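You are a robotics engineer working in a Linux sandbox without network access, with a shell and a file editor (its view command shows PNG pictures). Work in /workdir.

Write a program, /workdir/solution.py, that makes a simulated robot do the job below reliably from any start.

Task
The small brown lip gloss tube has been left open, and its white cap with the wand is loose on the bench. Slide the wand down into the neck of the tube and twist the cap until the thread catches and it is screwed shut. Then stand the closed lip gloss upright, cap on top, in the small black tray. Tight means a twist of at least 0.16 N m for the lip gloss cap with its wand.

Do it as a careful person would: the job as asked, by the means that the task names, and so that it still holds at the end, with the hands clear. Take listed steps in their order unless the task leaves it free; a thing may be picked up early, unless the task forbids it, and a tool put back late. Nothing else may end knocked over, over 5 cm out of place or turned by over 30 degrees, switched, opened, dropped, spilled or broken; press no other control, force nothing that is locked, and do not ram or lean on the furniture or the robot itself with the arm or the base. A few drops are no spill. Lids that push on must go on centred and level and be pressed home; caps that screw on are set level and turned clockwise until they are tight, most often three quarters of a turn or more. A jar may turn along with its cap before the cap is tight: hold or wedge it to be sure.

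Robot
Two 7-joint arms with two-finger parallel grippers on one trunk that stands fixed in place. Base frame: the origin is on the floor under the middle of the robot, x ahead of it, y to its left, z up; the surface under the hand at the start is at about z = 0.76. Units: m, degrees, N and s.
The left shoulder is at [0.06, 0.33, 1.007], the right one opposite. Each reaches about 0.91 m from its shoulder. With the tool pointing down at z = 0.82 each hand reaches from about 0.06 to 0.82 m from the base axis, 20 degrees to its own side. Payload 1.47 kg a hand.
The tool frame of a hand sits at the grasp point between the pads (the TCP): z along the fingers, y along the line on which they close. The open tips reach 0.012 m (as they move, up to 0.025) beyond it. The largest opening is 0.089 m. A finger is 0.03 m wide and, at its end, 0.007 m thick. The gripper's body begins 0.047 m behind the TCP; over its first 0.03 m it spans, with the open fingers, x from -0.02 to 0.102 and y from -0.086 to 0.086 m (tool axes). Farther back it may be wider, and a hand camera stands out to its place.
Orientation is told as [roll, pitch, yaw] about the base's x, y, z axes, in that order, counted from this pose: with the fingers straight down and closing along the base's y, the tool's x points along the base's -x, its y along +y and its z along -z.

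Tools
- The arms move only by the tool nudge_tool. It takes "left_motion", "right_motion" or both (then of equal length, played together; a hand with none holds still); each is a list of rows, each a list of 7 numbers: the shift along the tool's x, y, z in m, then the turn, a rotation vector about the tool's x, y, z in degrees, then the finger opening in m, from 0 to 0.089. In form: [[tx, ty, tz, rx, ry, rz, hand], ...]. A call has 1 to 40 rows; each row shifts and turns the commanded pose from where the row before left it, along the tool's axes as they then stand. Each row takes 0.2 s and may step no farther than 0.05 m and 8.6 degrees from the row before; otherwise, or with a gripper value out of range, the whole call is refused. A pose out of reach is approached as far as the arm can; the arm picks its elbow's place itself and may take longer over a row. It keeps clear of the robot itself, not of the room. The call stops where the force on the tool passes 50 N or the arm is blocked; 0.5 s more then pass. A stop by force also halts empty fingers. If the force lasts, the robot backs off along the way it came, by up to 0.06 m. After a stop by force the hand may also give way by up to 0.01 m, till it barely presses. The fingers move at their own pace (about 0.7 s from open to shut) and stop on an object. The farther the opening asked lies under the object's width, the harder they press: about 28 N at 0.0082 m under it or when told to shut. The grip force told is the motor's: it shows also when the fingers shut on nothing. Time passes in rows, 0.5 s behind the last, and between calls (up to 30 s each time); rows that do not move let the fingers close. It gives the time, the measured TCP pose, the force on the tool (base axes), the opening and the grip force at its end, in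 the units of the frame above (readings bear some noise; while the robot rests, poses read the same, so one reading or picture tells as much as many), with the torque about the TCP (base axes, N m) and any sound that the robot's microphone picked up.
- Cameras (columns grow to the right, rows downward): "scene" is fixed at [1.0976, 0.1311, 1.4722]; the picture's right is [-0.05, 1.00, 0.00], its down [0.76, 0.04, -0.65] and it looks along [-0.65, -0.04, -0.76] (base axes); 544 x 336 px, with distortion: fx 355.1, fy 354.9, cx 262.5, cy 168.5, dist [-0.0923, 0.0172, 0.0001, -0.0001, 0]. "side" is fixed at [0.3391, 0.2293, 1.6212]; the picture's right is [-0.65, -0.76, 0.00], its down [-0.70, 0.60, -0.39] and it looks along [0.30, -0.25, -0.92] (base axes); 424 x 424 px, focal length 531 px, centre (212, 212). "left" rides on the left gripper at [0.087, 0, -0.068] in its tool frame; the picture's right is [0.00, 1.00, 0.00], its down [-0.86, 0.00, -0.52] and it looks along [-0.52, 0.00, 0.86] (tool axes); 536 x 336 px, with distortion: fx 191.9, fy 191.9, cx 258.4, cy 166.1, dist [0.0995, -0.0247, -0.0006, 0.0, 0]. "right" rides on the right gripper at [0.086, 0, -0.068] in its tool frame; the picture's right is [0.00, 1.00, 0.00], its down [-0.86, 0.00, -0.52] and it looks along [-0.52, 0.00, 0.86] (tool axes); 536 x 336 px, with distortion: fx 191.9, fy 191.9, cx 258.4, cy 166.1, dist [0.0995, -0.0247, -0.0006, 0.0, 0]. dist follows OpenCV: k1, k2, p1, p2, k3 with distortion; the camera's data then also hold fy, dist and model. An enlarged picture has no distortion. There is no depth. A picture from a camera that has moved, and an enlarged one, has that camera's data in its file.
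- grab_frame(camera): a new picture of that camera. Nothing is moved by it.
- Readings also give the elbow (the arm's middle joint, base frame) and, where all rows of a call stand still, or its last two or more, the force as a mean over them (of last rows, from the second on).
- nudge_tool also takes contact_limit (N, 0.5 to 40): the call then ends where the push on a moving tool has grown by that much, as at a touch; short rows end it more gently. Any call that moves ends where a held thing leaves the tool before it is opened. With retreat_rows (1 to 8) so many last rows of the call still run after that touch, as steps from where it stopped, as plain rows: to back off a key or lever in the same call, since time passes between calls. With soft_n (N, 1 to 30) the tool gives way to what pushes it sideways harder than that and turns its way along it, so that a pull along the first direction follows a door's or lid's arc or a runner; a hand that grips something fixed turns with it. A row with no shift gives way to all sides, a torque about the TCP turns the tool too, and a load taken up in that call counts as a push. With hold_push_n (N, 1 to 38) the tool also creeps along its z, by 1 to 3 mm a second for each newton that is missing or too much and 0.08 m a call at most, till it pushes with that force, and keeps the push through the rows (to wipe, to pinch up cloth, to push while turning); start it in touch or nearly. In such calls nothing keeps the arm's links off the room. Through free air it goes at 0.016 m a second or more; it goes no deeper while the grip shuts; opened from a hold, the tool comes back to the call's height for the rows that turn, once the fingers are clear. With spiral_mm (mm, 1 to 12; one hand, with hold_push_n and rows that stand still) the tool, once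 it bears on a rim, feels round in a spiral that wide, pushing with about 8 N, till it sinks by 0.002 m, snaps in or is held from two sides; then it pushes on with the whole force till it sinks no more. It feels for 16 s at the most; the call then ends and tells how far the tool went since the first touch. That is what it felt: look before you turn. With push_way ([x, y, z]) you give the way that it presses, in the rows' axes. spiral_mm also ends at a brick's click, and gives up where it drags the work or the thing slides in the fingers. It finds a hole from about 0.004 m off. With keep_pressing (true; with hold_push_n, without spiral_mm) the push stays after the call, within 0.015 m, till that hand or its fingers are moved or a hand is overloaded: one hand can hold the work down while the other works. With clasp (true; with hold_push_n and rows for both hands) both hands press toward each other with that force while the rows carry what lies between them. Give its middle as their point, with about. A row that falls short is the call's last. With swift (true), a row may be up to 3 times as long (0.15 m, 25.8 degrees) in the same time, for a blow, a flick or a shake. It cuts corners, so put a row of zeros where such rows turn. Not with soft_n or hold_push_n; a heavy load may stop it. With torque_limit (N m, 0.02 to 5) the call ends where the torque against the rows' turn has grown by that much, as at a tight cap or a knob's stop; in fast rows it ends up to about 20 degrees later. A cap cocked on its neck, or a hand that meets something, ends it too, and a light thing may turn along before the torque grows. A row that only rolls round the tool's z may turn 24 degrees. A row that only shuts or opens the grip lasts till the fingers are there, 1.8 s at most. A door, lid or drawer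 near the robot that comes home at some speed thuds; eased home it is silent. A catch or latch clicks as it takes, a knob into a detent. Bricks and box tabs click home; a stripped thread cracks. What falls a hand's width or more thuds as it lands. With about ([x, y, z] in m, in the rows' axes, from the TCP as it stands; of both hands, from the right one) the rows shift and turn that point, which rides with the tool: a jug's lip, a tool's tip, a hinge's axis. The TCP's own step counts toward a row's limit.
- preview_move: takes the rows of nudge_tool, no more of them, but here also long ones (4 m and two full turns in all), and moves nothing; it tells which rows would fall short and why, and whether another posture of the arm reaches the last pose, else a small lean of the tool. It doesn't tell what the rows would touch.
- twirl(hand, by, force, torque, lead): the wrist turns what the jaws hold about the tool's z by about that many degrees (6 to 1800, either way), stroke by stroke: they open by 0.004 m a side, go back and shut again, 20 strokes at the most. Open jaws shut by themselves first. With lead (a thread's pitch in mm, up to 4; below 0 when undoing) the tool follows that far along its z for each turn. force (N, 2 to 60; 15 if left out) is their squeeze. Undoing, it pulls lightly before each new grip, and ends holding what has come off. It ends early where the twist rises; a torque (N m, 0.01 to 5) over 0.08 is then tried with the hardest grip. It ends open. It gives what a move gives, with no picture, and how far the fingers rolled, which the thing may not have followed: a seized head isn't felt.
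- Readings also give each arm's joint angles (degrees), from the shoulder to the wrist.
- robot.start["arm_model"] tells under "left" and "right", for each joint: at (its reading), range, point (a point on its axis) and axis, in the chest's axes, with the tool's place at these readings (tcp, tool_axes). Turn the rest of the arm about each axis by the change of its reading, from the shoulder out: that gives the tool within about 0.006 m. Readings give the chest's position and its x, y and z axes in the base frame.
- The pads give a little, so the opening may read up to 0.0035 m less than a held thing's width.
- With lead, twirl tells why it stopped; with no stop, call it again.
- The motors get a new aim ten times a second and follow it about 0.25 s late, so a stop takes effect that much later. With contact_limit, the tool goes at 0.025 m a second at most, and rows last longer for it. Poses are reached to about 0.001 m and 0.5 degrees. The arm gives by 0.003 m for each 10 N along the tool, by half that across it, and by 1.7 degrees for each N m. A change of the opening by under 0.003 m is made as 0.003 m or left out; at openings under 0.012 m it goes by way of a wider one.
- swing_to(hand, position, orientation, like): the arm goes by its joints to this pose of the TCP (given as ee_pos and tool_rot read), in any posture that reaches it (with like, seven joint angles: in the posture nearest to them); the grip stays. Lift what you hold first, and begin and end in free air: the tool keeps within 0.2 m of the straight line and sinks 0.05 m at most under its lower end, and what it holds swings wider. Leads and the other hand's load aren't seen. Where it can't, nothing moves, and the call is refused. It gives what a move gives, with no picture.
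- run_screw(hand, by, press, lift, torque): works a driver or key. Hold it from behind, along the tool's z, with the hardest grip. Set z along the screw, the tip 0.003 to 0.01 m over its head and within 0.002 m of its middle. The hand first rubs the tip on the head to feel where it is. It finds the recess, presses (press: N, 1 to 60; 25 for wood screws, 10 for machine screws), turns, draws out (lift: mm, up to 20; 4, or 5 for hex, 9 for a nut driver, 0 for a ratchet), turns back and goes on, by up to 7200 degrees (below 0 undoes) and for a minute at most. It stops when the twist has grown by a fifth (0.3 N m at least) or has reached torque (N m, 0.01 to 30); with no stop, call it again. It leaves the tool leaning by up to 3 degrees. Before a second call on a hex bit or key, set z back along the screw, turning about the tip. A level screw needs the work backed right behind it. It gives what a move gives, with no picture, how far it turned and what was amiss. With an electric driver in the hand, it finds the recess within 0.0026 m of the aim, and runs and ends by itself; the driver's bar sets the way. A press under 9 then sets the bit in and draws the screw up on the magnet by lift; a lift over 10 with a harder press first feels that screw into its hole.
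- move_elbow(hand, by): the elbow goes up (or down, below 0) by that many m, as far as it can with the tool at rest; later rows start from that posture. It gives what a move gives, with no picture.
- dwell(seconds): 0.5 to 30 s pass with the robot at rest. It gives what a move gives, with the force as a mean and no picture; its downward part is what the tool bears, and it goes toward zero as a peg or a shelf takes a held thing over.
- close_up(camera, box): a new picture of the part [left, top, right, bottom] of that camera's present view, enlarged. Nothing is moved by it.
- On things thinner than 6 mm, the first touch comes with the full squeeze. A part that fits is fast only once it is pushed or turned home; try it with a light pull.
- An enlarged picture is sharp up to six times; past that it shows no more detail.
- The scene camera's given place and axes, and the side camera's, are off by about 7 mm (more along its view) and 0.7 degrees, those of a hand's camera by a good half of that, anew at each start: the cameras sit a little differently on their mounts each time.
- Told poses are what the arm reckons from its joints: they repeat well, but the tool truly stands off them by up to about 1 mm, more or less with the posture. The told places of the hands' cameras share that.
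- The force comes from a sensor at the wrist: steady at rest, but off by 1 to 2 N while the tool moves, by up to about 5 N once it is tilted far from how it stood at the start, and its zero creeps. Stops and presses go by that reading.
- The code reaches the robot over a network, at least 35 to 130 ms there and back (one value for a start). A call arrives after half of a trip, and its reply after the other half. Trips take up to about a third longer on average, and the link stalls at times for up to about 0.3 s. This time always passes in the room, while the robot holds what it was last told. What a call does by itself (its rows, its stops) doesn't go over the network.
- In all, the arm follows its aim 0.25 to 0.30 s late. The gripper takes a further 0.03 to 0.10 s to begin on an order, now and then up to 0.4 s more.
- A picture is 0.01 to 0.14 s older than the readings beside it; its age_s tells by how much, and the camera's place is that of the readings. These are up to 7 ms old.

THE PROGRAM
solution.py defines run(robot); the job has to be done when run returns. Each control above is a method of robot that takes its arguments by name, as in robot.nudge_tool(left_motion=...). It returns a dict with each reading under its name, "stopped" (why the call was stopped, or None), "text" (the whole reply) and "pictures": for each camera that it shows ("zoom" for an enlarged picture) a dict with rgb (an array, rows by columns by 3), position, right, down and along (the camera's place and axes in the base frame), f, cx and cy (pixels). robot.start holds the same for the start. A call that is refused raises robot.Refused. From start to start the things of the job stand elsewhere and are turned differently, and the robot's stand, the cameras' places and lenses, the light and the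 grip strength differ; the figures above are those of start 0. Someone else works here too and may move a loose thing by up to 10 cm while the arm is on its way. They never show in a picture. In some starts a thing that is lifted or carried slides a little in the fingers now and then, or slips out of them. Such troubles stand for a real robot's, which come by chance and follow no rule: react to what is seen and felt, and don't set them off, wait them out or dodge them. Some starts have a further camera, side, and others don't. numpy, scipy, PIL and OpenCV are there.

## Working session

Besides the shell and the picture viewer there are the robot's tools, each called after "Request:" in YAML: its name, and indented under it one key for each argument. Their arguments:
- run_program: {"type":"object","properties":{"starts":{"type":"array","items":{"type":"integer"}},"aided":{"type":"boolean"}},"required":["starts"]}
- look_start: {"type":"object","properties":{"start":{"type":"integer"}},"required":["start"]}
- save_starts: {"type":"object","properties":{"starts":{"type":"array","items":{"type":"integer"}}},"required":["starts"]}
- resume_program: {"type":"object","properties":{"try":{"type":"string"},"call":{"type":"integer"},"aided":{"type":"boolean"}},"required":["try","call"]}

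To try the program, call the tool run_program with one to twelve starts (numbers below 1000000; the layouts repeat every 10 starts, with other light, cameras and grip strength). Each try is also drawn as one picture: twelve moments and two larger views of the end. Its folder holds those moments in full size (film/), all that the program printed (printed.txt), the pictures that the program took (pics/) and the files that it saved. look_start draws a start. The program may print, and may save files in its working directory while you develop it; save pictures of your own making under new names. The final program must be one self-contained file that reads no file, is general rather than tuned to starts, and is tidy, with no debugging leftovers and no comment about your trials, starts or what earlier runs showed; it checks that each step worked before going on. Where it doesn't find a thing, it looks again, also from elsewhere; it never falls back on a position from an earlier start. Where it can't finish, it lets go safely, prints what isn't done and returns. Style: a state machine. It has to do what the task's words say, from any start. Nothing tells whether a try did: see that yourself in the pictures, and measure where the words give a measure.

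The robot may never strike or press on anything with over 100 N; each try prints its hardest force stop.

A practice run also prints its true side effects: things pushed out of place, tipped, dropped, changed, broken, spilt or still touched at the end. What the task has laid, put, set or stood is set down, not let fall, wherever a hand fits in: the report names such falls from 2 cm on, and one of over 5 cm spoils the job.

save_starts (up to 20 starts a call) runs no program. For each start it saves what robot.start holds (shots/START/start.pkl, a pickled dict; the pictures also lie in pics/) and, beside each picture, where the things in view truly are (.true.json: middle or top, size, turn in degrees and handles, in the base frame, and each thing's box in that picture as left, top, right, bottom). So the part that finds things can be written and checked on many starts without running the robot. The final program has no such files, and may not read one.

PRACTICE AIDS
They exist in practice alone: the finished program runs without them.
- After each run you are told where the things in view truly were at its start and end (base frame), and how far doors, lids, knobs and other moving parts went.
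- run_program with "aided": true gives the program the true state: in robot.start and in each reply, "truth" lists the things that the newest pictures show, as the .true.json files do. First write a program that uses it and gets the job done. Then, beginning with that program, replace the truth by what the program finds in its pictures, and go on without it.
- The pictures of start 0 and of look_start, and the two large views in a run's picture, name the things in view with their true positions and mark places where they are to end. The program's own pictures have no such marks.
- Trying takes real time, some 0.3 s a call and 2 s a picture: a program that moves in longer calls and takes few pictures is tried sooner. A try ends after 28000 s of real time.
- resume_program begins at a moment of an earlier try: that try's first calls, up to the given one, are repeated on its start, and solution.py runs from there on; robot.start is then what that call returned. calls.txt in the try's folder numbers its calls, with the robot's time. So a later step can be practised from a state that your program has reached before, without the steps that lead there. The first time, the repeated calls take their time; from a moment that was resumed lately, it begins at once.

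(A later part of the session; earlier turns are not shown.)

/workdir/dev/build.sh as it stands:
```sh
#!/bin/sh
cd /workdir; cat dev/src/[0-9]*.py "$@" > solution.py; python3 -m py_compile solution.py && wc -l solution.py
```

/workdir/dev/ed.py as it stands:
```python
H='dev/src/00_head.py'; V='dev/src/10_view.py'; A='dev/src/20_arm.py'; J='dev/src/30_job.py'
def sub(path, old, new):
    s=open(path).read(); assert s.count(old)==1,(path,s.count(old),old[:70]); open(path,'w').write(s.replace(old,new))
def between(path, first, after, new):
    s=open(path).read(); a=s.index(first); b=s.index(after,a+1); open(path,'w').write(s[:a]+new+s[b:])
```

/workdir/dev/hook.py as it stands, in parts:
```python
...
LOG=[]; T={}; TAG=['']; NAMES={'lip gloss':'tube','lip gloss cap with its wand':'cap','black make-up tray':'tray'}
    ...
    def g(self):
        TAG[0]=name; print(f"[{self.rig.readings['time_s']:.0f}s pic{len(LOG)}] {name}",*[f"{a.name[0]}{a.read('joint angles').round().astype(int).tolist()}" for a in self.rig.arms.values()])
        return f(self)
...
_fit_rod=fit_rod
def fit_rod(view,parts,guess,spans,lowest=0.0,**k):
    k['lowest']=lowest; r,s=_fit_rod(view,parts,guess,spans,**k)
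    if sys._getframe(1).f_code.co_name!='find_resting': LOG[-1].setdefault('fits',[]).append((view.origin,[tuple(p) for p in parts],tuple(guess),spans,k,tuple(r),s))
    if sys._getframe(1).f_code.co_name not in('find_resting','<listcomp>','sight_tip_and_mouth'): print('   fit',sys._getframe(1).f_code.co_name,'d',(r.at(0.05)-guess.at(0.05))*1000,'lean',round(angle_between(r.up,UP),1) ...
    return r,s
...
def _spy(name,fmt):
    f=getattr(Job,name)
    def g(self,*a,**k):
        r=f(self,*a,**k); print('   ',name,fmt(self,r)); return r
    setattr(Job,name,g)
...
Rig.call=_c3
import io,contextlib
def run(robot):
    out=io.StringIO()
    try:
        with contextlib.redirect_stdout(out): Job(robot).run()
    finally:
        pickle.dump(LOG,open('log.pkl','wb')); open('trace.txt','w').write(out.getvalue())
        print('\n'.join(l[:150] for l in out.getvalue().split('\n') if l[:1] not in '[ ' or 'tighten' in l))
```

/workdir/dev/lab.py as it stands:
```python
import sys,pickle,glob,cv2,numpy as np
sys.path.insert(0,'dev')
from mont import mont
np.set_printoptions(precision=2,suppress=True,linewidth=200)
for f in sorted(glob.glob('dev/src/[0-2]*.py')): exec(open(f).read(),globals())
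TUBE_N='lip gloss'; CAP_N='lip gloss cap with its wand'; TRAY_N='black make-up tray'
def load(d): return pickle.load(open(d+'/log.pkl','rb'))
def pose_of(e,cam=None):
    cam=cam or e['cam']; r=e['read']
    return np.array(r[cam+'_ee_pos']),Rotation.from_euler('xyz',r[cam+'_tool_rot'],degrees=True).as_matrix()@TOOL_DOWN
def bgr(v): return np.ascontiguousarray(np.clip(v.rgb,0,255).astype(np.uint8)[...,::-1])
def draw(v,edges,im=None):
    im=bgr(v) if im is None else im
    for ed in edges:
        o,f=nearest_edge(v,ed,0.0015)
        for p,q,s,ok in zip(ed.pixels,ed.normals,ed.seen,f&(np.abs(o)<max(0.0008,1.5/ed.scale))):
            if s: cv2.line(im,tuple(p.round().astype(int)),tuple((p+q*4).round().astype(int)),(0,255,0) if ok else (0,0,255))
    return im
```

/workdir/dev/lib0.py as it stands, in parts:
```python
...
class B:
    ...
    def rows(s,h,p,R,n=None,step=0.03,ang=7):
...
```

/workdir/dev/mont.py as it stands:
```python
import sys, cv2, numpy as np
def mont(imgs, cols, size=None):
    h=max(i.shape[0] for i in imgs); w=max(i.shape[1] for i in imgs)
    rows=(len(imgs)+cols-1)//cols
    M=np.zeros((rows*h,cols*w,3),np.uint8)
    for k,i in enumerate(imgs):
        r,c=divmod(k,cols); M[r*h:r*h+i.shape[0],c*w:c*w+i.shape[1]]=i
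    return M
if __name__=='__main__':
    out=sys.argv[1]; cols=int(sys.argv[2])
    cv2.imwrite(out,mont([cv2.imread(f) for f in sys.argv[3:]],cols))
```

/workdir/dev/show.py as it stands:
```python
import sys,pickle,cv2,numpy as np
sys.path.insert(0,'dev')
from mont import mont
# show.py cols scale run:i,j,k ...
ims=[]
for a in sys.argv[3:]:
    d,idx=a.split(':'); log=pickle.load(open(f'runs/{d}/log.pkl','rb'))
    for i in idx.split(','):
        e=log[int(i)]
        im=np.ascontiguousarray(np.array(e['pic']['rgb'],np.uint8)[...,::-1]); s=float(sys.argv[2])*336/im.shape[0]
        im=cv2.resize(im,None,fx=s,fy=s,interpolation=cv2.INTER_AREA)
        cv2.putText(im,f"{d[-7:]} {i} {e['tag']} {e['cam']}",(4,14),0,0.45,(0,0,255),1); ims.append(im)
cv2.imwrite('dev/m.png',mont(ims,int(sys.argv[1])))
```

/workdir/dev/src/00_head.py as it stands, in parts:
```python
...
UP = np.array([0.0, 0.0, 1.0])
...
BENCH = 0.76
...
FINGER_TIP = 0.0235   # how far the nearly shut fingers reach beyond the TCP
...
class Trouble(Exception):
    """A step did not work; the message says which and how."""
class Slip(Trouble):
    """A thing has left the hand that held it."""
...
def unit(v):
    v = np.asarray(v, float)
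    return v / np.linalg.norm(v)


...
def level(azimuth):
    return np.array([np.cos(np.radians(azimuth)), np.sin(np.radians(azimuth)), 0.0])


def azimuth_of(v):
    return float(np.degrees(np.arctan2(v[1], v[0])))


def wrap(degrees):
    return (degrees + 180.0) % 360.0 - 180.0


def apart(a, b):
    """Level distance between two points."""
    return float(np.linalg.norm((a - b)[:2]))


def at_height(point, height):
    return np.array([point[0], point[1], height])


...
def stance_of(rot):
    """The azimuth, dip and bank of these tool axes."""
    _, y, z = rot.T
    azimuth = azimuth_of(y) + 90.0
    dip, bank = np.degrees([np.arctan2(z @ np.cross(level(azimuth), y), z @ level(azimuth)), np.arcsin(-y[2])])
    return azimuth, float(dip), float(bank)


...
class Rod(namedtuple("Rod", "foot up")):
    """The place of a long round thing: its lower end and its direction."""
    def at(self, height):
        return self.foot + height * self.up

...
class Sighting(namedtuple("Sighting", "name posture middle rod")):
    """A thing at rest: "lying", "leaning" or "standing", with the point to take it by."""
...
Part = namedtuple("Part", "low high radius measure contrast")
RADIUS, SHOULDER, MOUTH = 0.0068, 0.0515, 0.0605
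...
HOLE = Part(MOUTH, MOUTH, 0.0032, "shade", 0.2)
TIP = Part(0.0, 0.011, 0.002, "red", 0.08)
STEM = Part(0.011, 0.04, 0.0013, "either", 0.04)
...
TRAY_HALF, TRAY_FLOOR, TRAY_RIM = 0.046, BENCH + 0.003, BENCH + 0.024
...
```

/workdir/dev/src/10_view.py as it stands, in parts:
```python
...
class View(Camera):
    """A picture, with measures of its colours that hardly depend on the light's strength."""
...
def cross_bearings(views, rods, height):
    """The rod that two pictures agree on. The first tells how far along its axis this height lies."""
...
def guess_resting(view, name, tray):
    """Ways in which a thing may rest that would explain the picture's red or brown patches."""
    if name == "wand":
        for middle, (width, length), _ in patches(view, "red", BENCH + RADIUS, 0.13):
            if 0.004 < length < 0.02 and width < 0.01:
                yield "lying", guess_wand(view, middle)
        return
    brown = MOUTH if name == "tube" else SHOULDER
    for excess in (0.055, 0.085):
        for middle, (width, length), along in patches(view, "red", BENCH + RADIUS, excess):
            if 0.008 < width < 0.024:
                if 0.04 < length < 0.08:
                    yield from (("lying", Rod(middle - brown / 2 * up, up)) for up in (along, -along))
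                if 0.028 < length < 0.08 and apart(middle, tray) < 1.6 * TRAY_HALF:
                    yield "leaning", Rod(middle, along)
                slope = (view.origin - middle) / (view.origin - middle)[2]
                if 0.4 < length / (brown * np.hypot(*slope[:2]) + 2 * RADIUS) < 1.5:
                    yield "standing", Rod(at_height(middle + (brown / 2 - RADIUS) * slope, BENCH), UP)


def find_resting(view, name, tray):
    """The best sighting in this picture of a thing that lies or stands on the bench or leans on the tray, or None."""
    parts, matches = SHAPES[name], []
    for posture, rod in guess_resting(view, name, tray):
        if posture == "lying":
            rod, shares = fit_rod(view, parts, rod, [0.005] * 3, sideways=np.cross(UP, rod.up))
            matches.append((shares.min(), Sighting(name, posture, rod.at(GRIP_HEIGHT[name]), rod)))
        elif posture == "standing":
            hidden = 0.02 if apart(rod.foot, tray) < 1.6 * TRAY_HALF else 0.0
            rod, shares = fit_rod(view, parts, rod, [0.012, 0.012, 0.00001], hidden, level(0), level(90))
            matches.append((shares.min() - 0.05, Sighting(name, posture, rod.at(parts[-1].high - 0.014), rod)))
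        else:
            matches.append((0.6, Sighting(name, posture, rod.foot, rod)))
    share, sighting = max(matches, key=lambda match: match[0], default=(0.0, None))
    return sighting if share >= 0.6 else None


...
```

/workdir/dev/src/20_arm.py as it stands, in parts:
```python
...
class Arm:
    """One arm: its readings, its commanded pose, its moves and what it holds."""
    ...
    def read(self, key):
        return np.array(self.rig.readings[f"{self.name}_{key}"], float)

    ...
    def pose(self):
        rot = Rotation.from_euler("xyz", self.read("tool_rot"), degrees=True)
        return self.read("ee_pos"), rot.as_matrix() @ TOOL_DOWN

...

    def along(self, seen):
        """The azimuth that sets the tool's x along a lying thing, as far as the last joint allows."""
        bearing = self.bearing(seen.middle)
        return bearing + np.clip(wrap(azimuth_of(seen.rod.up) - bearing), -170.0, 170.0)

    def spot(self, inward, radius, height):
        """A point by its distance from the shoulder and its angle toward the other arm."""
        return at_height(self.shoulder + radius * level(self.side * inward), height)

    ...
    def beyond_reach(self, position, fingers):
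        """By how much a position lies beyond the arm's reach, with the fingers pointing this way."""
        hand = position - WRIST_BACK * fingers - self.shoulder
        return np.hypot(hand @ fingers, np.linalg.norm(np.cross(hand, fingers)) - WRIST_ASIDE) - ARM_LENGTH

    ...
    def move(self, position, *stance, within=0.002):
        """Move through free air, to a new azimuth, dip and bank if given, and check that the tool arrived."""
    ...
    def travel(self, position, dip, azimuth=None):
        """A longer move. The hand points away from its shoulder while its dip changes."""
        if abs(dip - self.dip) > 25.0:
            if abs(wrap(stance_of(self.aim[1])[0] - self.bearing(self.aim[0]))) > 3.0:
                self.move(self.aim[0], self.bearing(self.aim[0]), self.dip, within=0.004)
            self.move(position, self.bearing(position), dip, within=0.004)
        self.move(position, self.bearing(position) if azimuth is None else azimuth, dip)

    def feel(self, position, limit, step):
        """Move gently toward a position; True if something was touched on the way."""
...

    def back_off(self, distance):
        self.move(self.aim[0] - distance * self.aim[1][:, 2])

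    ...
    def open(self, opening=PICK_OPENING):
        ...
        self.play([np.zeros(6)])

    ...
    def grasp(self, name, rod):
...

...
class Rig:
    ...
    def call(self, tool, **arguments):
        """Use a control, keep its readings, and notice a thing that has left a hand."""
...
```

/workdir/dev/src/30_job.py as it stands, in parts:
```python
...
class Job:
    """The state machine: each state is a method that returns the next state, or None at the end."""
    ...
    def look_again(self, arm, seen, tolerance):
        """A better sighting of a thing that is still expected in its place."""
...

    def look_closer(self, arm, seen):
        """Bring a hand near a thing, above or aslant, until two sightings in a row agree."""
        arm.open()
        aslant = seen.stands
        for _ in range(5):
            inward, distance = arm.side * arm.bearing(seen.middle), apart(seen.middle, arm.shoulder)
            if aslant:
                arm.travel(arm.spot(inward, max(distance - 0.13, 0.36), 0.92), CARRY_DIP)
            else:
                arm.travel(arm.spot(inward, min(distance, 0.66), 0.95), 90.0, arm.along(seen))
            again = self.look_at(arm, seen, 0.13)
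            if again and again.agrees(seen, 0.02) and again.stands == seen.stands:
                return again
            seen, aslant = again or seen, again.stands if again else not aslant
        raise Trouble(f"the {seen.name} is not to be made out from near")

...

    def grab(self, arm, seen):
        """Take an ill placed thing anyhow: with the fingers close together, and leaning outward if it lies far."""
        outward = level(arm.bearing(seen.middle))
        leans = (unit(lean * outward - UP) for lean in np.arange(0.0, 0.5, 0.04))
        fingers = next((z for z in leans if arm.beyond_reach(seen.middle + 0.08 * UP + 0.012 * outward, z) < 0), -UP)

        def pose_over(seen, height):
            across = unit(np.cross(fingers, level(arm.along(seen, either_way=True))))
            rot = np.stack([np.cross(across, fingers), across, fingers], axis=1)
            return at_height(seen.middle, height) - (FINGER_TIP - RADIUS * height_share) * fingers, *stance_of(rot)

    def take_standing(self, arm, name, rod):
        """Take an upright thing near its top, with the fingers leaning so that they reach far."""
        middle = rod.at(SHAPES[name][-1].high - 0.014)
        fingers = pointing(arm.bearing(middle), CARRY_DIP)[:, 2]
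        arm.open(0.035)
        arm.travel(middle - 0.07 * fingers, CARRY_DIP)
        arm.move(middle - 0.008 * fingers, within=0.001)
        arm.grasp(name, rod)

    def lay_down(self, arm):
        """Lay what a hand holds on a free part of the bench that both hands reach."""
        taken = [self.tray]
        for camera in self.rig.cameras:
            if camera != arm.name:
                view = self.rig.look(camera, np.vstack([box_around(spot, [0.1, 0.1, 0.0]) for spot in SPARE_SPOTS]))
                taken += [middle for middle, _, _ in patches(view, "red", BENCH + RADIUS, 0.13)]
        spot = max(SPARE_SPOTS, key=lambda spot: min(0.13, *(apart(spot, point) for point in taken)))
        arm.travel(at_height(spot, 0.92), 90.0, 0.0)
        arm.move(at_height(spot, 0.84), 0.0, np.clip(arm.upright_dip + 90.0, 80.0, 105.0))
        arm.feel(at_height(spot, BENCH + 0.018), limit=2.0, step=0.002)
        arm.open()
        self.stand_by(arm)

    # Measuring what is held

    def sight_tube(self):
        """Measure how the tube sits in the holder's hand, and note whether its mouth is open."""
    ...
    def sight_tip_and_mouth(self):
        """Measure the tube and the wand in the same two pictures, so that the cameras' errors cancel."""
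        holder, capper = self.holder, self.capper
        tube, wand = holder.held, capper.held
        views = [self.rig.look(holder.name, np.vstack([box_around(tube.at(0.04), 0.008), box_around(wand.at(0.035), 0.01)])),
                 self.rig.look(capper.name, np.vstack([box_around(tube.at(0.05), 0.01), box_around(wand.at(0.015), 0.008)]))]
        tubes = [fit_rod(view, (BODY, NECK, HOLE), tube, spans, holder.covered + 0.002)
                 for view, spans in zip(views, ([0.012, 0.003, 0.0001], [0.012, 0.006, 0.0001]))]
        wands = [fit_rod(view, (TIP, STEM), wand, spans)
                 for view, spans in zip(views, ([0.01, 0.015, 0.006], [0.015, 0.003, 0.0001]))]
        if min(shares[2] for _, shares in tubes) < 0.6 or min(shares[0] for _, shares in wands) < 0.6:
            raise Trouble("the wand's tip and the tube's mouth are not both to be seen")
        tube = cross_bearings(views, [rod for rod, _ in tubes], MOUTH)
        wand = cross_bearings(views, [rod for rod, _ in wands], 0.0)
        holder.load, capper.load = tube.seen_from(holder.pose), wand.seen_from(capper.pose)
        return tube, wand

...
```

```bash
cd /workdir && python3 - <<'E'
exec(open('dev/ed.py').read())
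between(J,'    def grab(','    def take_standing(','''    def grab(self, arm, seen):
        """Take an ill placed thing anyhow: with the fingers close together, and leaning outward if it lies far."""
        outward = level(arm.bearing(seen.middle))
        leans = (unit(lean * outward - UP) for lean in np.arange(0.0, 0.5, 0.04))
        fingers = next((z for z in leans if arm.beyond_reach(seen.middle + 0.06 * UP + 0.015 * outward, z) < 0), -UP)
        way = -outward
        arm.open(0.026)
        arm.travel(arm.aim[0], 90.0, arm.along(seen.middle, seen.rod.up * np.sign(seen.rod.up @ way)))
        for height in (0.045, 0.035):
            way = seen.rod.up * np.sign(seen.rod.up @ way)
            across = unit(np.cross(fingers, level(arm.along(seen.middle, way))))
            places = [seen.rod.at(h) for h in ((0.059,) if seen.name == "wand" else (0.012, 0.026, 0.04))]
            inside = apart(np.mean(places, axis=0), self.tray) < TRAY_HALF
            place = (min if inside else max)(places, key=lambda place: apart(place, self.tray))
            arm.move(place + height * UP - FINGER_TIP * fingers,
                     *stance_of(np.stack([np.cross(across, fingers), across, fingers], axis=1)))
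            if height > 0.04:
                seen = self.look_again(arm, seen, 0.03)
        arm.sink(BENCH + 0.002)
        try:
            arm.grasp(seen.name, Rod(place, way))
        except Trouble:
            free = at_height(across, 0.0) * np.sign(across @ at_height(self.tray - place, 0.0)) * (1 if inside else -1)
            self.rake(arm, free)
            arm.grasp(seen.name, Rod(place, way))

    def rake(self, arm, free):
        """Get a finger between the tray's wall and a thing that lies along it, and draw the thing to the free side."""
        arm.open(0.026)
        arm.move(arm.aim[0] + 0.008 * UP + 0.022 * free)
        arm.sink(TRAY_RIM - 0.004)
        arm.move(arm.aim[0] - 0.022 * free)
        arm.sink(BENCH + 0.002)
        arm.feel(arm.aim[0] + 0.02 * free, limit=8.0, step=0.003)
        arm.sink(BENCH + 0.002)

''')
between(A,'    def along(','    def spot(','''    def along(self, point, way):
        """The azimuth that sets the tool's x this way at a point, as far as the last joint allows."""
        bearing = self.bearing(point)
        return bearing + np.clip(wrap(azimuth_of(way) - bearing), -170.0, 170.0)

''')
sub(A,'''    def back_off(''','''    def sink(self, height):
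        """Go down gently until the fingertips are at this height, or just off what they meet."""
        position, rot = self.aim
        if self.feel(at_height(position, height - FINGER_TIP * rot[2, 2]), limit=3.0, step=0.003):
            self.move(self.aim[0] + 0.001 * UP)

    def back_off(''')
s=open(J).read().replace('arm.along(seen)','arm.along(seen.middle, seen.rod.up)'); open(J,'w').write(s)
sub(V,'''yield "leaning", Rod(middle, along)''','''yield "leaning", Rod(middle - SHOULDER / 2 * along, along)''')
sub(V,'''Sighting(name, posture, rod.foot, rod)''','''Sighting(name, posture, rod.at(SHOULDER / 2), rod)''')
between(J,'''        wands = [fit_rod(''','''        holder.load, capper.load =''','''        aside, shares = fit_rod(views[0], (TIP, STEM), wand, [0.01, 0.015, 0.006])
        wand = Rod(wand.at((aside.foot - wand.foot) @ wand.up), wand.up)
        own, more = fit_rod(views[1], (TIP, STEM), wand, [0.006, 0.003, 0.0001])
        if min(shares[0], more.max(), *(shares[2] for _, shares in tubes)) < 0.6:
            raise Trouble("the wand's tip and the tube's mouth are not both to be seen")
        tube = cross_bearings(views, [rod for rod, _ in tubes], MOUTH)
        wand = cross_bearings(views, (aside, own), 0.0)
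''')
E
dev/build.sh dev/hook.py
cat > dev/t1.py <<'E'
exec(open('dev/lab.py').read())
# refit logged fits with the new colour measures
import collections
for d in sorted(glob.glob('runs/025*')):
    for i,e in enumerate(load(d)):
        for o,parts,guess,spans,k,r,s in e.get('fits',[]):
            v=View(e['pic']); v.origin=o
            parts=[HOLE if p==tuple(HOLE) else Part(*p) for p in parts]
            r2,s2=fit_rod(v,parts,Rod(*guess),spans,**k)
            dd=np.linalg.norm(r2.at(0.03)-Rod(*r).at(0.03))*1000
            if dd>0.5 or (s-s2).max()>0.15 or 'gloss' in e['tag'] or 'check' in e['tag']: print(d[5:],i,e['tag'],e['cam'],round(dd,1),s,s2)
            if 'tip' in e['tag'] and parts[0].measure=='red' and spans[0]==0.015:
                a=[f for f in prev if f[1][0][3]=='red'][0]; g=Rod(*guess); g=Rod(g.at((a[5][0]-g.foot)@g.up),g.up); r3,s3=fit_rod(v,parts,g,[0.006,0.003,0.0001]); print('   own',i,(r3.foot-g.foot)*1000,s3)
E
python3 - <<'E'
s=open('/workdir/dev/t1.py').read()
s=s[:s.index("            if 'tip' in")]
open('/workdir/dev/t1.py','w').write(s)
E
python3 dev/t1.py
```

```text
1203 solution.py
025_start20 62 size_up:sight_tube left 1.1 [1. 1. 1.] [0. 0. 0.]
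025_start20 64 insert_wand:sight_tip_and_mouth left 1.1 [1. 1. 1.] [0. 0. 0.]
025_start20 64 insert_wand:sight_tip_and_mouth left 0.2 [0.95 1.   1.  ] [0.68 1.   1.  ]
025_start20 64 insert_wand:sight_tip_and_mouth left 0.6 [0.93 0.54] [0. 0.]
025_start20 66 insert_wand:sight_tip_and_mouth left 0.1 [1. 1. 1.] [0. 0. 0.]
025_start20 66 insert_wand:sight_tip_and_mouth left 0.6 [1.   0.71] [0. 0.]
025_start20 68 insert_wand:sight_tip_and_mouth left 0.2 [1. 1. 1.] [0. 0. 0.]
025_start20 68 insert_wand:sight_tip_and_mouth left 0.3 [1.   0.61] [0. 0.]
025_start20 70 insert_wand:sight_tip_and_mouth left 0.0 [1. 1. 1.] [0. 0. 0.]
025_start20 70 insert_wand:sight_tip_and_mouth left 0.3 [1.   0.57] [0. 0.]
025_start20 72 insert_wand:sight_tip_and_mouth left 0.1 [1. 1. 1.] [0. 0. 0.]
025_start20 72 insert_wand:sight_tip_and_mouth left 0.2 [1.   0.68] [0. 0.]
025_start20 74 insert_wand:sight_tip_and_mouth left 0.0 [1. 1. 1.] [0. 0. 0.]
025_start20 74 insert_wand:sight_tip_and_mouth left 0.2 [1.   0.79] [0. 0.]
025_start20 76 insert_wand:sight_tip_and_mouth left 0.0 [1. 1. 1.] [0. 0. 0.]
025_start20 76 insert_wand:sight_tip_and_mouth left 0.2 [1.   0.61] [0. 0.]
025_start20 81 set_down:sight_gloss right 0.0 [0.81] [0.81]
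025_start20 82 set_down:sight_gloss right 0.0 [0.81] [0.81]
025_start20 83 set_down:sight_gloss right 0.0 [0.81] [0.81]
025_start20 84 check_result:check_result right 6.1 [1.   0.86] [1.   0.89]
025_start22 93 size_up:sight_tube left 0.8 [1. 1. 1.] [0. 0. 0.]
025_start22 95 insert_wand:sight_tip_and_mouth left 0.2 [1. 1. 1.] [0. 0. 0.]
025_start22 95 insert_wand:sight_tip_and_mouth left 0.3 [1.   0.82] [0. 0.]
025_start22 97 insert_wand:sight_tip_and_mouth left 0.1 [1. 1. 1.] [0. 0. 0.]
025_start22 97 insert_wand:sight_tip_and_mouth left 0.5 [1.   0.64] [0. 0.]
025_start22 99 insert_wand:sight_tip_and_mouth left 0.0 [1. 1. 1.] [0. 0. 0.]
025_start22 99 insert_wand:sight_tip_and_mouth left 0.0 [0.82 0.62 0.81] [0.64 0.62 0.81]
025_start22 99 insert_wand:sight_tip_and_mouth left 0.3 [1.   0.57] [0. 0.]
025_start22 101 insert_wand:sight_tip_and_mouth left 0.2 [1. 1. 1.] [0. 0. 0.]
025_start22 101 insert_wand:sight_tip_and_mouth left 0.3 [1.   0.54] [0. 0.]
025_start22 103 insert_wand:sight_tip_and_mouth left 0.1 [1. 1. 1.] [0. 0. 0.]
025_start22 103 insert_wand:sight_tip_and_mouth left 0.6 [1.   0.54] [0. 0.]
025_start24 36 size_up:sight_tube right 2.4 [1. 1. 1.] [0. 0. 0.]
025_start24 38 insert_wand:sight_tip_and_mouth right 0.3 [1. 1. 1.] [0. 0. 0.]
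025_start24 38 insert_wand:sight_tip_and_mouth right 0.1 [0.64 0.   1.  ] [0.32 0.   1.  ]
025_start24 38 insert_wand:sight_tip_and_mouth right 1.6 [0.93 0.43] [0. 0.]
025_start24 40 insert_wand:sight_tip_and_mouth right 0.1 [1. 1. 1.] [0. 0. 0.]
025_start24 40 insert_wand:sight_tip_and_mouth right 0.1 [0.68 0.   1.  ] [0.41 0.   1.  ]
025_start24 40 insert_wand:sight_tip_and_mouth right 0.3 [0.93 0.68] [0. 0.]
025_start24 42 insert_wand:sight_tip_and_mouth right 0.1 [1. 1. 1.] [0. 0. 0.]
025_start24 42 insert_wand:sight_tip_and_mouth right 0.0 [0.5  0.   0.94] [0.32 0.12 0.94]
025_start24 42 insert_wand:sight_tip_and_mouth right 0.2 [0.93 0.68] [0. 0.]
025_start24 44 insert_wand:sight_tip_and_mouth right 0.1 [1. 1. 1.] [0. 0. 0.]
025_start24 44 insert_wand:sight_tip_and_mouth right 0.3 [1.   0.75] [0. 0.]
025_start24 46 insert_wand:sight_tip_and_mouth right 0.0 [1.   1.   0.94] [0. 0. 0.]
025_start24 46 insert_wand:sight_tip_and_mouth right 0.0 [0.41 0.25 0.81] [0.18 0.25 0.81]
025_start24 46 insert_wand:sight_tip_and_mouth right 0.3 [0.97 0.75] [0. 0.]
025_start24 50 set_down:sight_gloss left 0.0 [0.81] [0.81]
025_start24 51 set_down:sight_gloss left 0.0 [0.81] [0.81]
025_start24 52 set_down:sight_gloss left 0.0 [0.78] [0.78]
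025_start24 53 check_result:check_result left 0.0 [1.   0.39] [1.   0.39]
025_start3 55 size_up:sight_tube right 1.8 [1. 1. 1.] [0. 0. 0.]
025_start3 57 insert_wand:sight_tip_and_mouth right 0.5 [1. 1. 1.] [0. 0. 0.]
025_start3 57 insert_wand:sight_tip_and_mouth right 0.4 [0.73 0.   1.  ] [0.41 0.17 1.  ]
025_start3 57 insert_wand:sight_tip_and_mouth right 2.0 [0.97 0.5 ] [0. 0.]
025_start3 59 insert_wand:sight_tip_and_mouth right 0.2 [1. 1. 1.] [0. 0. 0.]
025_start3 59 insert_wand:sight_tip_and_mouth right 0.1 [0.97 0.54] [0. 0.]
025_start3 61 insert_wand:sight_tip_and_mouth right 0.1 [1. 1. 1.] [0. 0. 0.]
025_start3 61 insert_wand:sight_tip_and_mouth right 0.7 [0.97 0.61] [0. 0.]
025_start3 63 size_up:sight_tube right 0.5 [1. 1. 1.] [0. 0. 0.]
025_start3 65 insert_wand:sight_tip_and_mouth right 0.2 [1. 1. 1.] [0. 0. 0.]
025_start3 65 insert_wand:sight_tip_and_mouth right 2.6 [0.93 0.39] [0. 0.]
025_start3 67 insert_wand:sight_tip_and_mouth right 0.2 [1. 1. 1.] [0. 0. 0.]
025_start3 67 insert_wand:sight_tip_and_mouth right 0.1 [0.36 0.   1.  ] [0.14 0.   1.  ]
025_start3 67 insert_wand:sight_tip_and_mouth right 0.4 [0.97 0.61] [0. 0.]
025_start3 69 insert_wand:sight_tip_and_mouth right 0.0 [1.   1.   0.94] [0. 0. 0.]
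025_start3 69 insert_wand:sight_tip_and_mouth right 0.0 [0.36 0.12 0.88] [0.14 0.12 0.88]
025_start3 69 insert_wand:sight_tip_and_mouth right 0.3 [0.93 0.64] [0. 0.]
```

```bash
cd /workdir && cat > dev/refit.py <<'E'
exec(open('dev/lab.py').read())
import collections
S=collections.defaultdict(list)
for d in sorted(sum((glob.glob(p) for p in sys.argv[1:]),[])):
    log=load(d)
    for i,e in enumerate(log):
        for o,parts,guess,spans,k,r,s in e.get('fits',[]):
            j=min((i,i-1),key=lambda j:np.linalg.norm(np.array(log[j]['pic']['position'])-o))
            v=View(log[j]['pic']); v.origin=o
            parts=[HOLE if p==tuple(HOLE) else Part(*p) for p in parts]
            r2,s2=fit_rod(v,parts,Rod(*guess),spans,**k)
            S[e['tag'].split(':')[1],i-j,tuple(p.measure for p in parts)].append(np.r_[np.linalg.norm(r2.at(0.03)-Rod(*r).at(0.03))*1000,s,s2])
for k,a in S.items(): a=np.array(a); print(k,len(a),'maxd %.1f'%a[:,0].max(),'min',a[:,1:].min(0),'mean',a[:,1:].mean(0))
E
python3 dev/refit.py 'runs/025*'
```

```text
('sight_tube', 1, ('warm', 'warm', 'shade')) 5 maxd 0.1 min [1. 1. 1. 1. 1. 1.] mean [1. 1. 1. 1. 1. 1.]
('sight_tube', 0, ('warm', 'warm', 'shade')) 5 maxd 0.1 min [1. 1. 1. 1. 1. 1.] mean [1. 1. 1. 1. 1. 1.]
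('sight_tip_and_mouth', 1, ('warm', 'warm', 'shade')) 23 maxd 0.1 min [1.   1.   0.94 0.77 1.   0.94] mean [1.   1.   0.99 0.98 1.   0.99]
('sight_tip_and_mouth', 0, ('warm', 'warm', 'shade')) 23 maxd 0.4 min [0.32 0.   0.69 0.14 0.   0.69] mean [0.68 0.41 0.89 0.54 0.43 0.89]
('sight_tip_and_mouth', 1, ('red', 'either')) 23 maxd 0.0 min [0.93 0.39 0.93 0.39] mean [0.98 0.62 0.98 0.62]
('sight_tip_and_mouth', 0, ('red', 'either')) 23 maxd 0.0 min [0.57 0.42 0.57 0.42] mean [0.92 0.69 0.92 0.7 ]
('sight_gloss', 1, ('warm',)) 4 maxd 12.8 min [0.81 0.  ] mean [0.81 0.28]
('sight_gloss', 0, ('warm',)) 2 maxd 0.0 min [0.78 0.78] mean [0.79 0.79]
('check_result', 0, ('warm', 'either')) 2 maxd 6.1 min [1.   0.39 1.   0.39] mean [1.   0.62 1.   0.64]
```

Request:
run_program:
  starts: [22,3]
  aided: true

```text
start 22: the program crashed; ended at 14 s after 19 calls; force stops 0; side effects: none; picture: runs/026_start22/film.png
truly, at the start (base frame, m): lip gloss middle [0.59, 0.12, 0.767], turned -90.0 degrees; black make-up tray top [0.73, 0.092, 0.763], turned 177.0 degrees; lip gloss cap with its wand middle [0.609, 0.0, 0.767], turned -90.0 degrees
truly, at the end (base frame, m): lip gloss middle [0.59, 0.12, 0.767], turned -90.0 degrees; black make-up tray top [0.73, 0.092, 0.763], turned 177.0 degrees; make-up tray middle [0.73, 0.092, 0.772], turned 177.0 degrees; lip gloss cap with its wand middle [0.609, 0.0, 0.767], turned -90.0 degrees

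Traceback (most recent call last):
  File "solution.py", line 1200, in run
    with contextlib.redirect_stdout(out): Job(robot).run()
                                          ~~~~~~~~~~~~~~^^
  File "solution.py", line 654, in run
    following = state()
  File "solution.py", line 1167, in g
    return f(self)
  File "solution.py", line 692, in take_tube
    self.take(self.holder, {"off": ["tube"], "tight": ["lip gloss"]}.get(self.cap, ["lip gloss", "tube"]))
    ~~~~~~~~~^^^^^^^^^^^^^^^^^^^^^^^^^^^^^^^^^^^^^^^^^^^^^^^^^^^^^^^^^^^^^^^^^^^^^^^^^^^^^^^^^^^^^^^^^^^^^
  File "solution.py", line 975, in take
    seen = self.search(names[-1], lambda view: next(filter(None, (find_resting(view, n, self.tray) for n in names)), None))
  File "solution.py", line 916, in search
    found = next(filter(None, map(confirmed, self.rig.cameras)), None)
  File "solution.py", line 910, in confirmed
    seen = next(filter(None, map(finder, self.rig.scan(camera))), None)
  File "solution.py", line 975, in <lambda>
    seen = self.search(names[-1], lambda view: next(filter(None, (find_resting(view, n, self.tray) for n in names)), None))
                                               ~~~~^^^^^^^^^^^^^^^^^^^^^^^^^^^^^^^^^^^^^^^^^^^^^^^^^^^^^^^^^^^^^^^^^^^^^^^
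  File "solution.py", line 975, in <genexpr>
    seen = self.search(names[-1], lambda view: next(filter(None, (find_resting(view, n, self.tray) for n in names)), None))
                                                                  ~~~~~~~~~~~~^^^^^^^^^^^^^^^^^^^^
  File "solution.py", line 395, in find_resting
    rod, shares = fit_rod(view, parts, rod, [0.012, 0.012, 0.00001], hidden, level(0), level(90))
                  ~~~~~~~^^^^^^^^^^^^^^^^^^^^^^^^^^^^^^^^^^^^^^^^^^^^^^^^^^^^^^^^^^^^^^^^^^^^^^^^
TypeError: fit_rod() takes from 4 to 5 positional arguments but 7 were given

start 3: the program crashed; ended at 14 s after 19 calls; force stops 0; side effects: none; picture: runs/026_start3/film.png
truly, at the start (base frame, m): lip gloss middle [0.49, 0.02, 0.767], turned -90.0 degrees; black make-up tray top [0.597, -0.216, 0.763], turned -71.0 degrees; make-up tray middle [0.597, -0.216, 0.772], turned -71.0 degrees; lip gloss cap with its wand middle [0.509, -0.1, 0.767], turned -90.0 degrees; eye pencil middle [0.819, -0.118, 0.835], turned -89.0 degrees; lipstick cap middle [0.838, 0.006, 0.806], turned 174.0 degrees; lipstick cap middle [0.837, -0.019, 0.816], turned 172.0 degrees; slim lipstick cap middle [0.836, -0.043, 0.828], turned 170.0 degrees; lipstick cap middle [0.862, 0.003, 0.808], turned 169.0 degrees; blusher brush middle [0.864, -0.121, 0.833], turned -89.0 degrees; lipstick cap middle [0.863, -0.023, 0.814], turned 176.0 degrees; liner brush middle [0.895, -0.134, 0.847], turned -89.0 degrees; blue lip balm cap middle [0.893, -0.001, 0.804], turned 172.0 degrees; mini mascara cap with its wand middle [0.887, -0.026, 0.796], turned 172.0 degrees
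truly, at the end (base frame, m): lip gloss middle [0.49, 0.02, 0.767], turned -90.0 degrees; black make-up tray top [0.597, -0.216, 0.763], turned -71.0 degrees; make-up tray middle [0.597, -0.216, 0.772], turned -71.0 degrees; side hook middle [0.824, 0.475, 0.815], turned 108.0 degrees; eye pencil middle [0.819, -0.118, 0.835], turned -89.0 degrees; side hook middle [0.851, 0.482, 0.815], turned 108.0 degrees; lip gloss cap with its wand middle [0.509, -0.1, 0.767], turned -90.0 degrees; side hook middle [0.897, 0.5, 0.811], turned -75.0 degrees; plastic tube middle [0.915, 0.486, 0.813], turned 106.0 degrees; rubber mallet middle [0.78, -0.535, 0.789], turned 2.0 degrees; plastic tube middle [0.894, 0.535, 0.813], turned -75.0 degrees; plastic tube middle [0.906, 0.506, 0.802], turned 107.0 degrees; plastic tube middle [0.897, 0.529, 0.802], turned 106.0 degrees; side hook middle [0.91, 0.52, 0.816], turned -168.0 degrees; plastic tube middle [0.904, 0.518, 0.802], turned -76.0 degrees; plastic tube middle [0.895, 0.541, 0.802], turned -75.0 degrees

Traceback (most recent call last):
  File "solution.py", line 1200, in run
    with contextlib.redirect_stdout(out): Job(robot).run()
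                                          ~~~~~~~~~~~~~~^^
  File "solution.py", line 654, in run
    following = state()
  File "solution.py", line 1167, in g
    return f(self)
  File "solution.py", line 692, in take_tube
    self.take(self.holder, {"off": ["tube"], "tight": ["lip gloss"]}.get(self.cap, ["lip gloss", "tube"]))
    ~~~~~~~~~^^^^^^^^^^^^^^^^^^^^^^^^^^^^^^^^^^^^^^^^^^^^^^^^^^^^^^^^^^^^^^^^^^^^^^^^^^^^^^^^^^^^^^^^^^^^^
  File "solution.py", line 975, in take
    seen = self.search(names[-1], lambda view: next(filter(None, (find_resting(view, n, self.tray) for n in names)), None))
  File "solution.py", line 916, in search
    found = next(filter(None, map(confirmed, self.rig.cameras)), None)
  File "solution.py", line 910, in confirmed
    seen = next(filter(None, map(finder, self.rig.scan(camera))), None)
  File "solution.py", line 975, in <lambda>
    seen = self.search(names[-1], lambda view: next(filter(None, (find_resting(view, n, self.tray) for n in names)), None))
                                               ~~~~^^^^^^^^^^^^^^^^^^^^^^^^^^^^^^^^^^^^^^^^^^^^^^^^^^^^^^^^^^^^^^^^^^^^^^^
  File "solution.py", line 975, in <genexpr>
    seen = self.search(names[-1], lambda view: next(filter(None, (find_resting(view, n, self.tray) for n in names)), None))
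                                                                  ~~~~~~~~~~~~^^^^^^^^^^^^^^^^^^^^
  File "solution.py", line 395, in find_resting
    rod, shares = fit_rod(view, parts, rod, [0.012, 0.012, 0.00001], hidden, level(0), level(90))
                  ~~~~~~~^^^^^^^^^^^^^^^^^^^^^^^^^^^^^^^^^^^^^^^^^^^^^^^^^^^^^^^^^^^^^^^^^^^^^^^^
TypeError: fit_rod() takes from 4 to 5 positional arguments but 7 were given
```

```bash
cd /workdir && python3 - <<'E'
exec(open('dev/ed.py').read())
K='dev/hook.py'
sub(K,'''def fit_rod(view,parts,guess,spans,lowest=0.0,**k):
    k['lowest']=lowest; r,s''','''def fit_rod(view,parts,guess,spans,lowest=0.0,ahead=None,sideways=None):
    k=dict(lowest=lowest,ahead=ahead,sideways=sideways); r,s''')
sub(K,'''import io,contextlib
''','''for _n in ('grab','rake','pick','take_standing','lay_down'):
    def _mk(n):
        f=getattr(Job,n)
        def g(self,arm,*a,**k):
            print('    >',n,arm.name[0],{x:(T[y]['centre'],T[y]['tilt']) for y,x in NAMES.items() if y in T and 'centre' in T[y]} if n in('grab','rake') else '')
            return f(self,arm,*a,**k)
        setattr(Job,n,g)
    _mk(_n)
_sink=Arm.sink
def _sink2(self,h):
    _sink(self,h); p,r=self.pose; print('    sink',round(h,4),'tips',((p+FINGER_TIP*r[:,2])*1000).round(1),np.round(stance_of(r)))
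Arm.sink=_sink2
_spy('locate_tray',lambda s,r:(r,s.tray*1000,len(LOG)))
CHAOS={}; RNG=[None]; DROPS=[0]
_play=Arm.play
def _chaos(self,rows,**o):
    if RNG[0] is None: RNG[0]=np.random.default_rng(int(abs(self.rig.robot.start['left_joint angles'][0])*10)+CHAOS.get('seed',0))
    p=CHAOS.get(TAG[0],CHAOS.get('any',0))
    if self.holds and not o and len(rows)>1 and DROPS[0]<CHAOS.get('most',0) and RNG[0].random()<1-(1-p)**len(rows):
        DROPS[0]+=1; k=int(RNG[0].integers(min(len(rows),36))); what,self.holds=self.holds,None
        part=[[*map(float,r),0.0 if i<k else 0.022] for i,r in enumerate(rows[:k+3])]
        self.rig.call('nudge_tool',**{self.name+'_motion':part}); self.aim=self.pose; self.opening=0.022
        raise Slip(f'CHAOS drop of {what} near {self.pose[0].round(2)}')
    return _play(self,rows,**o)
Arm.play=_chaos
START=[None]
import io,contextlib
''')
sub(K,'''Job(robot).run()
    finally''','''
            job=Job(robot)
            if START[0]: START[0](job)
            job.run()
    finally''')
E
dev/build.sh dev/hook.py
```

```text
1232 solution.py
```

Request:
run_program:
  starts: [22,3]
  aided: true

```text
start 22: the program ran to its end; ended at 960 s after 1230 calls; force stops 0; side effects: none; picture: runs/027_start22/film.png
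truly, at the start (base frame, m): lip gloss middle [0.59, 0.12, 0.767], turned -90.0 degrees; black make-up tray top [0.73, 0.092, 0.763], turned 177.0 degrees; lip gloss cap with its wand middle [0.609, 0.0, 0.767], turned -90.0 degrees
truly, at the end (base frame, m): lip gloss middle [0.484, 0.003, 0.767], turned 92.0 degrees; black make-up tray top [0.73, 0.092, 0.763], turned 177.0 degrees; make-up tray middle [0.73, 0.092, 0.772], turned 177.0 degrees; lip gloss cap with its wand middle [0.496, 0.004, 0.767], turned 92.0 degrees
take_tube: the tube is no longer where it was seen
take_wand: the tube slipped out of the right hand
take_tube: the tube is no longer where it was seen
take_wand: the tube slipped out of the right hand
size_up: the wand slipped out of the left hand
insert_wand: the wand slipped out of the left hand
    tighten (0.16, ('e wrist rose to the torque asked for', 353.0), ': the torque grew by the amount asked; the', 1, (27.6, 28.3))
set_down: the tray was not found
set_down: the tray was not found
take_tube: the lip gloss slipped out of the right hand
take_tube: the lip gloss is no longer where it was seen
take_tube: the lip gloss is no longer where it was seen
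set_down: the tray was not found
set_down: the tray was not found
size_up: the lip gloss slipped out of the right hand
set_down: the tray was not found
set_down: the tray was not found
Not done: the lip gloss is not seen to stand in the tray.

start 3: the program ran to its end; ended at 962 s after 1158 calls; force stops 0; side effects: none; picture: runs/027_start3/film.png
truly, at the start (base frame, m): lip gloss middle [0.49, 0.02, 0.767], turned -90.0 degrees; black make-up tray top [0.597, -0.216, 0.763], turned -71.0 degrees; make-up tray middle [0.597, -0.216, 0.772], turned -71.0 degrees; lip gloss cap with its wand middle [0.509, -0.1, 0.767], turned -90.0 degrees; eye pencil middle [0.819, -0.118, 0.835], turned -89.0 degrees; lipstick cap middle [0.838, 0.006, 0.806], turned 174.0 degrees; lipstick cap middle [0.837, -0.019, 0.816], turned 172.0 degrees; slim lipstick cap middle [0.836, -0.043, 0.828], turned 170.0 degrees; lipstick cap middle [0.862, 0.003, 0.808], turned 169.0 degrees; blusher brush middle [0.864, -0.121, 0.833], turned -89.0 degrees; lipstick cap middle [0.863, -0.023, 0.814], turned 176.0 degrees; liner brush middle [0.895, -0.134, 0.847], turned -89.0 degrees; blue lip balm cap middle [0.893, -0.001, 0.804], turned 172.0 degrees; mini mascara cap with its wand middle [0.887, -0.026, 0.796], turned 172.0 degrees
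truly, at the end (base frame, m): lip gloss middle [0.496, 0.004, 0.767], turned -89.0 degrees; black make-up tray top [0.597, -0.216, 0.763], turned -71.0 degrees; make-up tray middle [0.597, -0.216, 0.772], turned -71.0 degrees; side hook middle [0.824, 0.475, 0.815], turned 108.0 degrees; eye pencil middle [0.819, -0.118, 0.835], turned -89.0 degrees; side hook middle [0.851, 0.482, 0.815], turned 108.0 degrees; side hook middle [0.897, 0.5, 0.811], turned -75.0 degrees; plastic tube middle [0.915, 0.486, 0.813], turned 106.0 degrees; rubber mallet middle [0.78, -0.535, 0.789], turned 2.0 degrees; plastic tube middle [0.894, 0.535, 0.813], turned -75.0 degrees; plastic tube middle [0.906, 0.506, 0.802], turned 107.0 degrees; plastic tube middle [0.897, 0.529, 0.802], turned 106.0 degrees; side hook middle [0.91, 0.52, 0.816], turned -168.0 degrees; plastic tube middle [0.904, 0.518, 0.802], turned -76.0 degrees; lip gloss cap with its wand middle [0.509, 0.004, 0.767], turned 91.0 degrees; shelf tray middle [0.929, 0.495, 0.811], turned 16.0 degrees
take_tube: the tube slipped out of the left hand
take_wand: the tube slipped out of the left hand
    tighten (0.16, ('e wrist rose to the torque asked for', 342.0), '): the torque grew by the amount asked; th', 1, (27.5, 27.6))
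set_down: the lip gloss slipped out of the right hand
set_down: the tray was not found
set_down: the tray was not found
set_down: the tray was not found
set_down: the tray was not found
size_up: the lip gloss slipped out of the left hand
set_down: the lip gloss slipped out of the right hand
set_down: the tray was not found
set_down: the tray was not found
Not done: the lip gloss is not seen to stand in the tray.
```

```bash
cd /workdir && grep -n "set_down" -A3 runs/027_start22/trace.txt | head -12 | cut -c1-160; grep -n "set_down" -A3 runs/027_start3/trace.txt | head -14 | cut -c1-160; python3 - <<'E'
exec(open('dev/lab.py').read())
for d in ('027_start22','027_start3'):
    log=load('runs/'+d); idx=[i for i,e in enumerate(log) if e['tag'].startswith('set_down')][:9]
    print([(i,log[i]['tag'][9:],log[i]['cam']) for i in idx])
E
```

```text
66:[363s pic120] set_down l[40, 5, -7, 130, 6, 0, -6] r[12, 43, -2, 135, -44, -92, 2]
67-    locate_tray (True, array([726.72,  89.06, 763.  ]), 121)
68-   fit sight_gloss d [ 1.01 -0.28  4.47] lean 1.8 [0.72]
69:set_down: the tray was not found
70-[414s pic216] take_stock l[20, 35, 2, 109, 9, -9, -9] r[-1, 0, 1, 107, 0, 58, 0]
71:[418s pic216] set_down l[21, 31, 0, 109, 9, -5, -8] r[-1, 0, 1, 108, 0, 57, 0]
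72:set_down: the tray was not found
73-[468s pic310] take_stock l[20, 35, 2, 109, 9, -9, -9] r[-10, 0, 10, 108, 0, 56, 0]
74-[472s pic310] put_by l[21, 31, 0, 109, 9, -5, -8] r[-10, 0, 10, 108, 0, 57, 0]
75-    > lay_down l 
--
100:[609s pic339] set_down l[65, 5, -30, 129, 19, 2, -16] r[27, 41, -18, 136, -41, -95, 12]
37:[214s pic66] set_down l[23, 42, -13, 134, -42, -94, 9] r[12, 5, 19, 130, -9, 1, 7]
38-    locate_tray (True, array([ 589.24, -212.79,  763.  ]), 69)
39:set_down: the lip gloss slipped out of the right hand
40-[221s pic69] take_stock l[17, 31, -19, 126, -73, -80, 26] r[41, 15, -27, 144, -20, -24, 20]
41-[234s pic69] take_tube l[-8, 0, 8, 108, 0, 57, 0] r[18, 0, -19, 108, 0, 57, 0]
42-    look_closer ('lip gloss', 'lying', array([ 550.77, -122.65,  766.8 ]))
--
50:[283s pic77] set_down l[27, 42, -18, 136, -40, -95, 11] r[69, 6, -33, 130, 21, 1, -17]
51-    locate_tray (True, array([ 589.24, -212.79,  763.  ]), 80)
52-   fit sight_gloss d [-0.98 -0.18 -2.3 ] lean 1.0 [0.72]
53-    locate_tray (False, array([ 596.31, -214.2 ,  763.  ]), 148)
--
55:set_down: the tray was not found
56-[384s pic216] take_stock l[-30, 0, 30, 108, 0, 57, -1] r[-23, 17, 43, 143, 33, -25, -33]
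[(120, 'locate_tray', 'left'), (121, 'sight_gloss', 'right'), (122, 'locate_tray', 'left'), (123, 'locate_tray', 'right'), (124, 'locate_tray', 'scene'), (125, 'locate_tray', 'side'), (126, 'search', 'left'), (127, 'search', 'left'), (128, 'search', 'left')]
[(66, 'locate_tray', 'left'), (67, 'locate_tray', 'right'), (68, 'locate_tray', 'scene'), (77, 'locate_tray', 'left'), (78, 'locate_tray', 'right'), (79, 'locate_tray', 'scene'), (80, 'sight_gloss', 'left'), (81, 'locate_tray', 'left'), (82, 'locate_tray', 'right')]
```

```bash
cd /workdir && python3 dev/show.py 4 0.65 027_start22:120,121,122,123,124,125 027_start3:77,78,80,81,82,83
```

```text
(no output)
```

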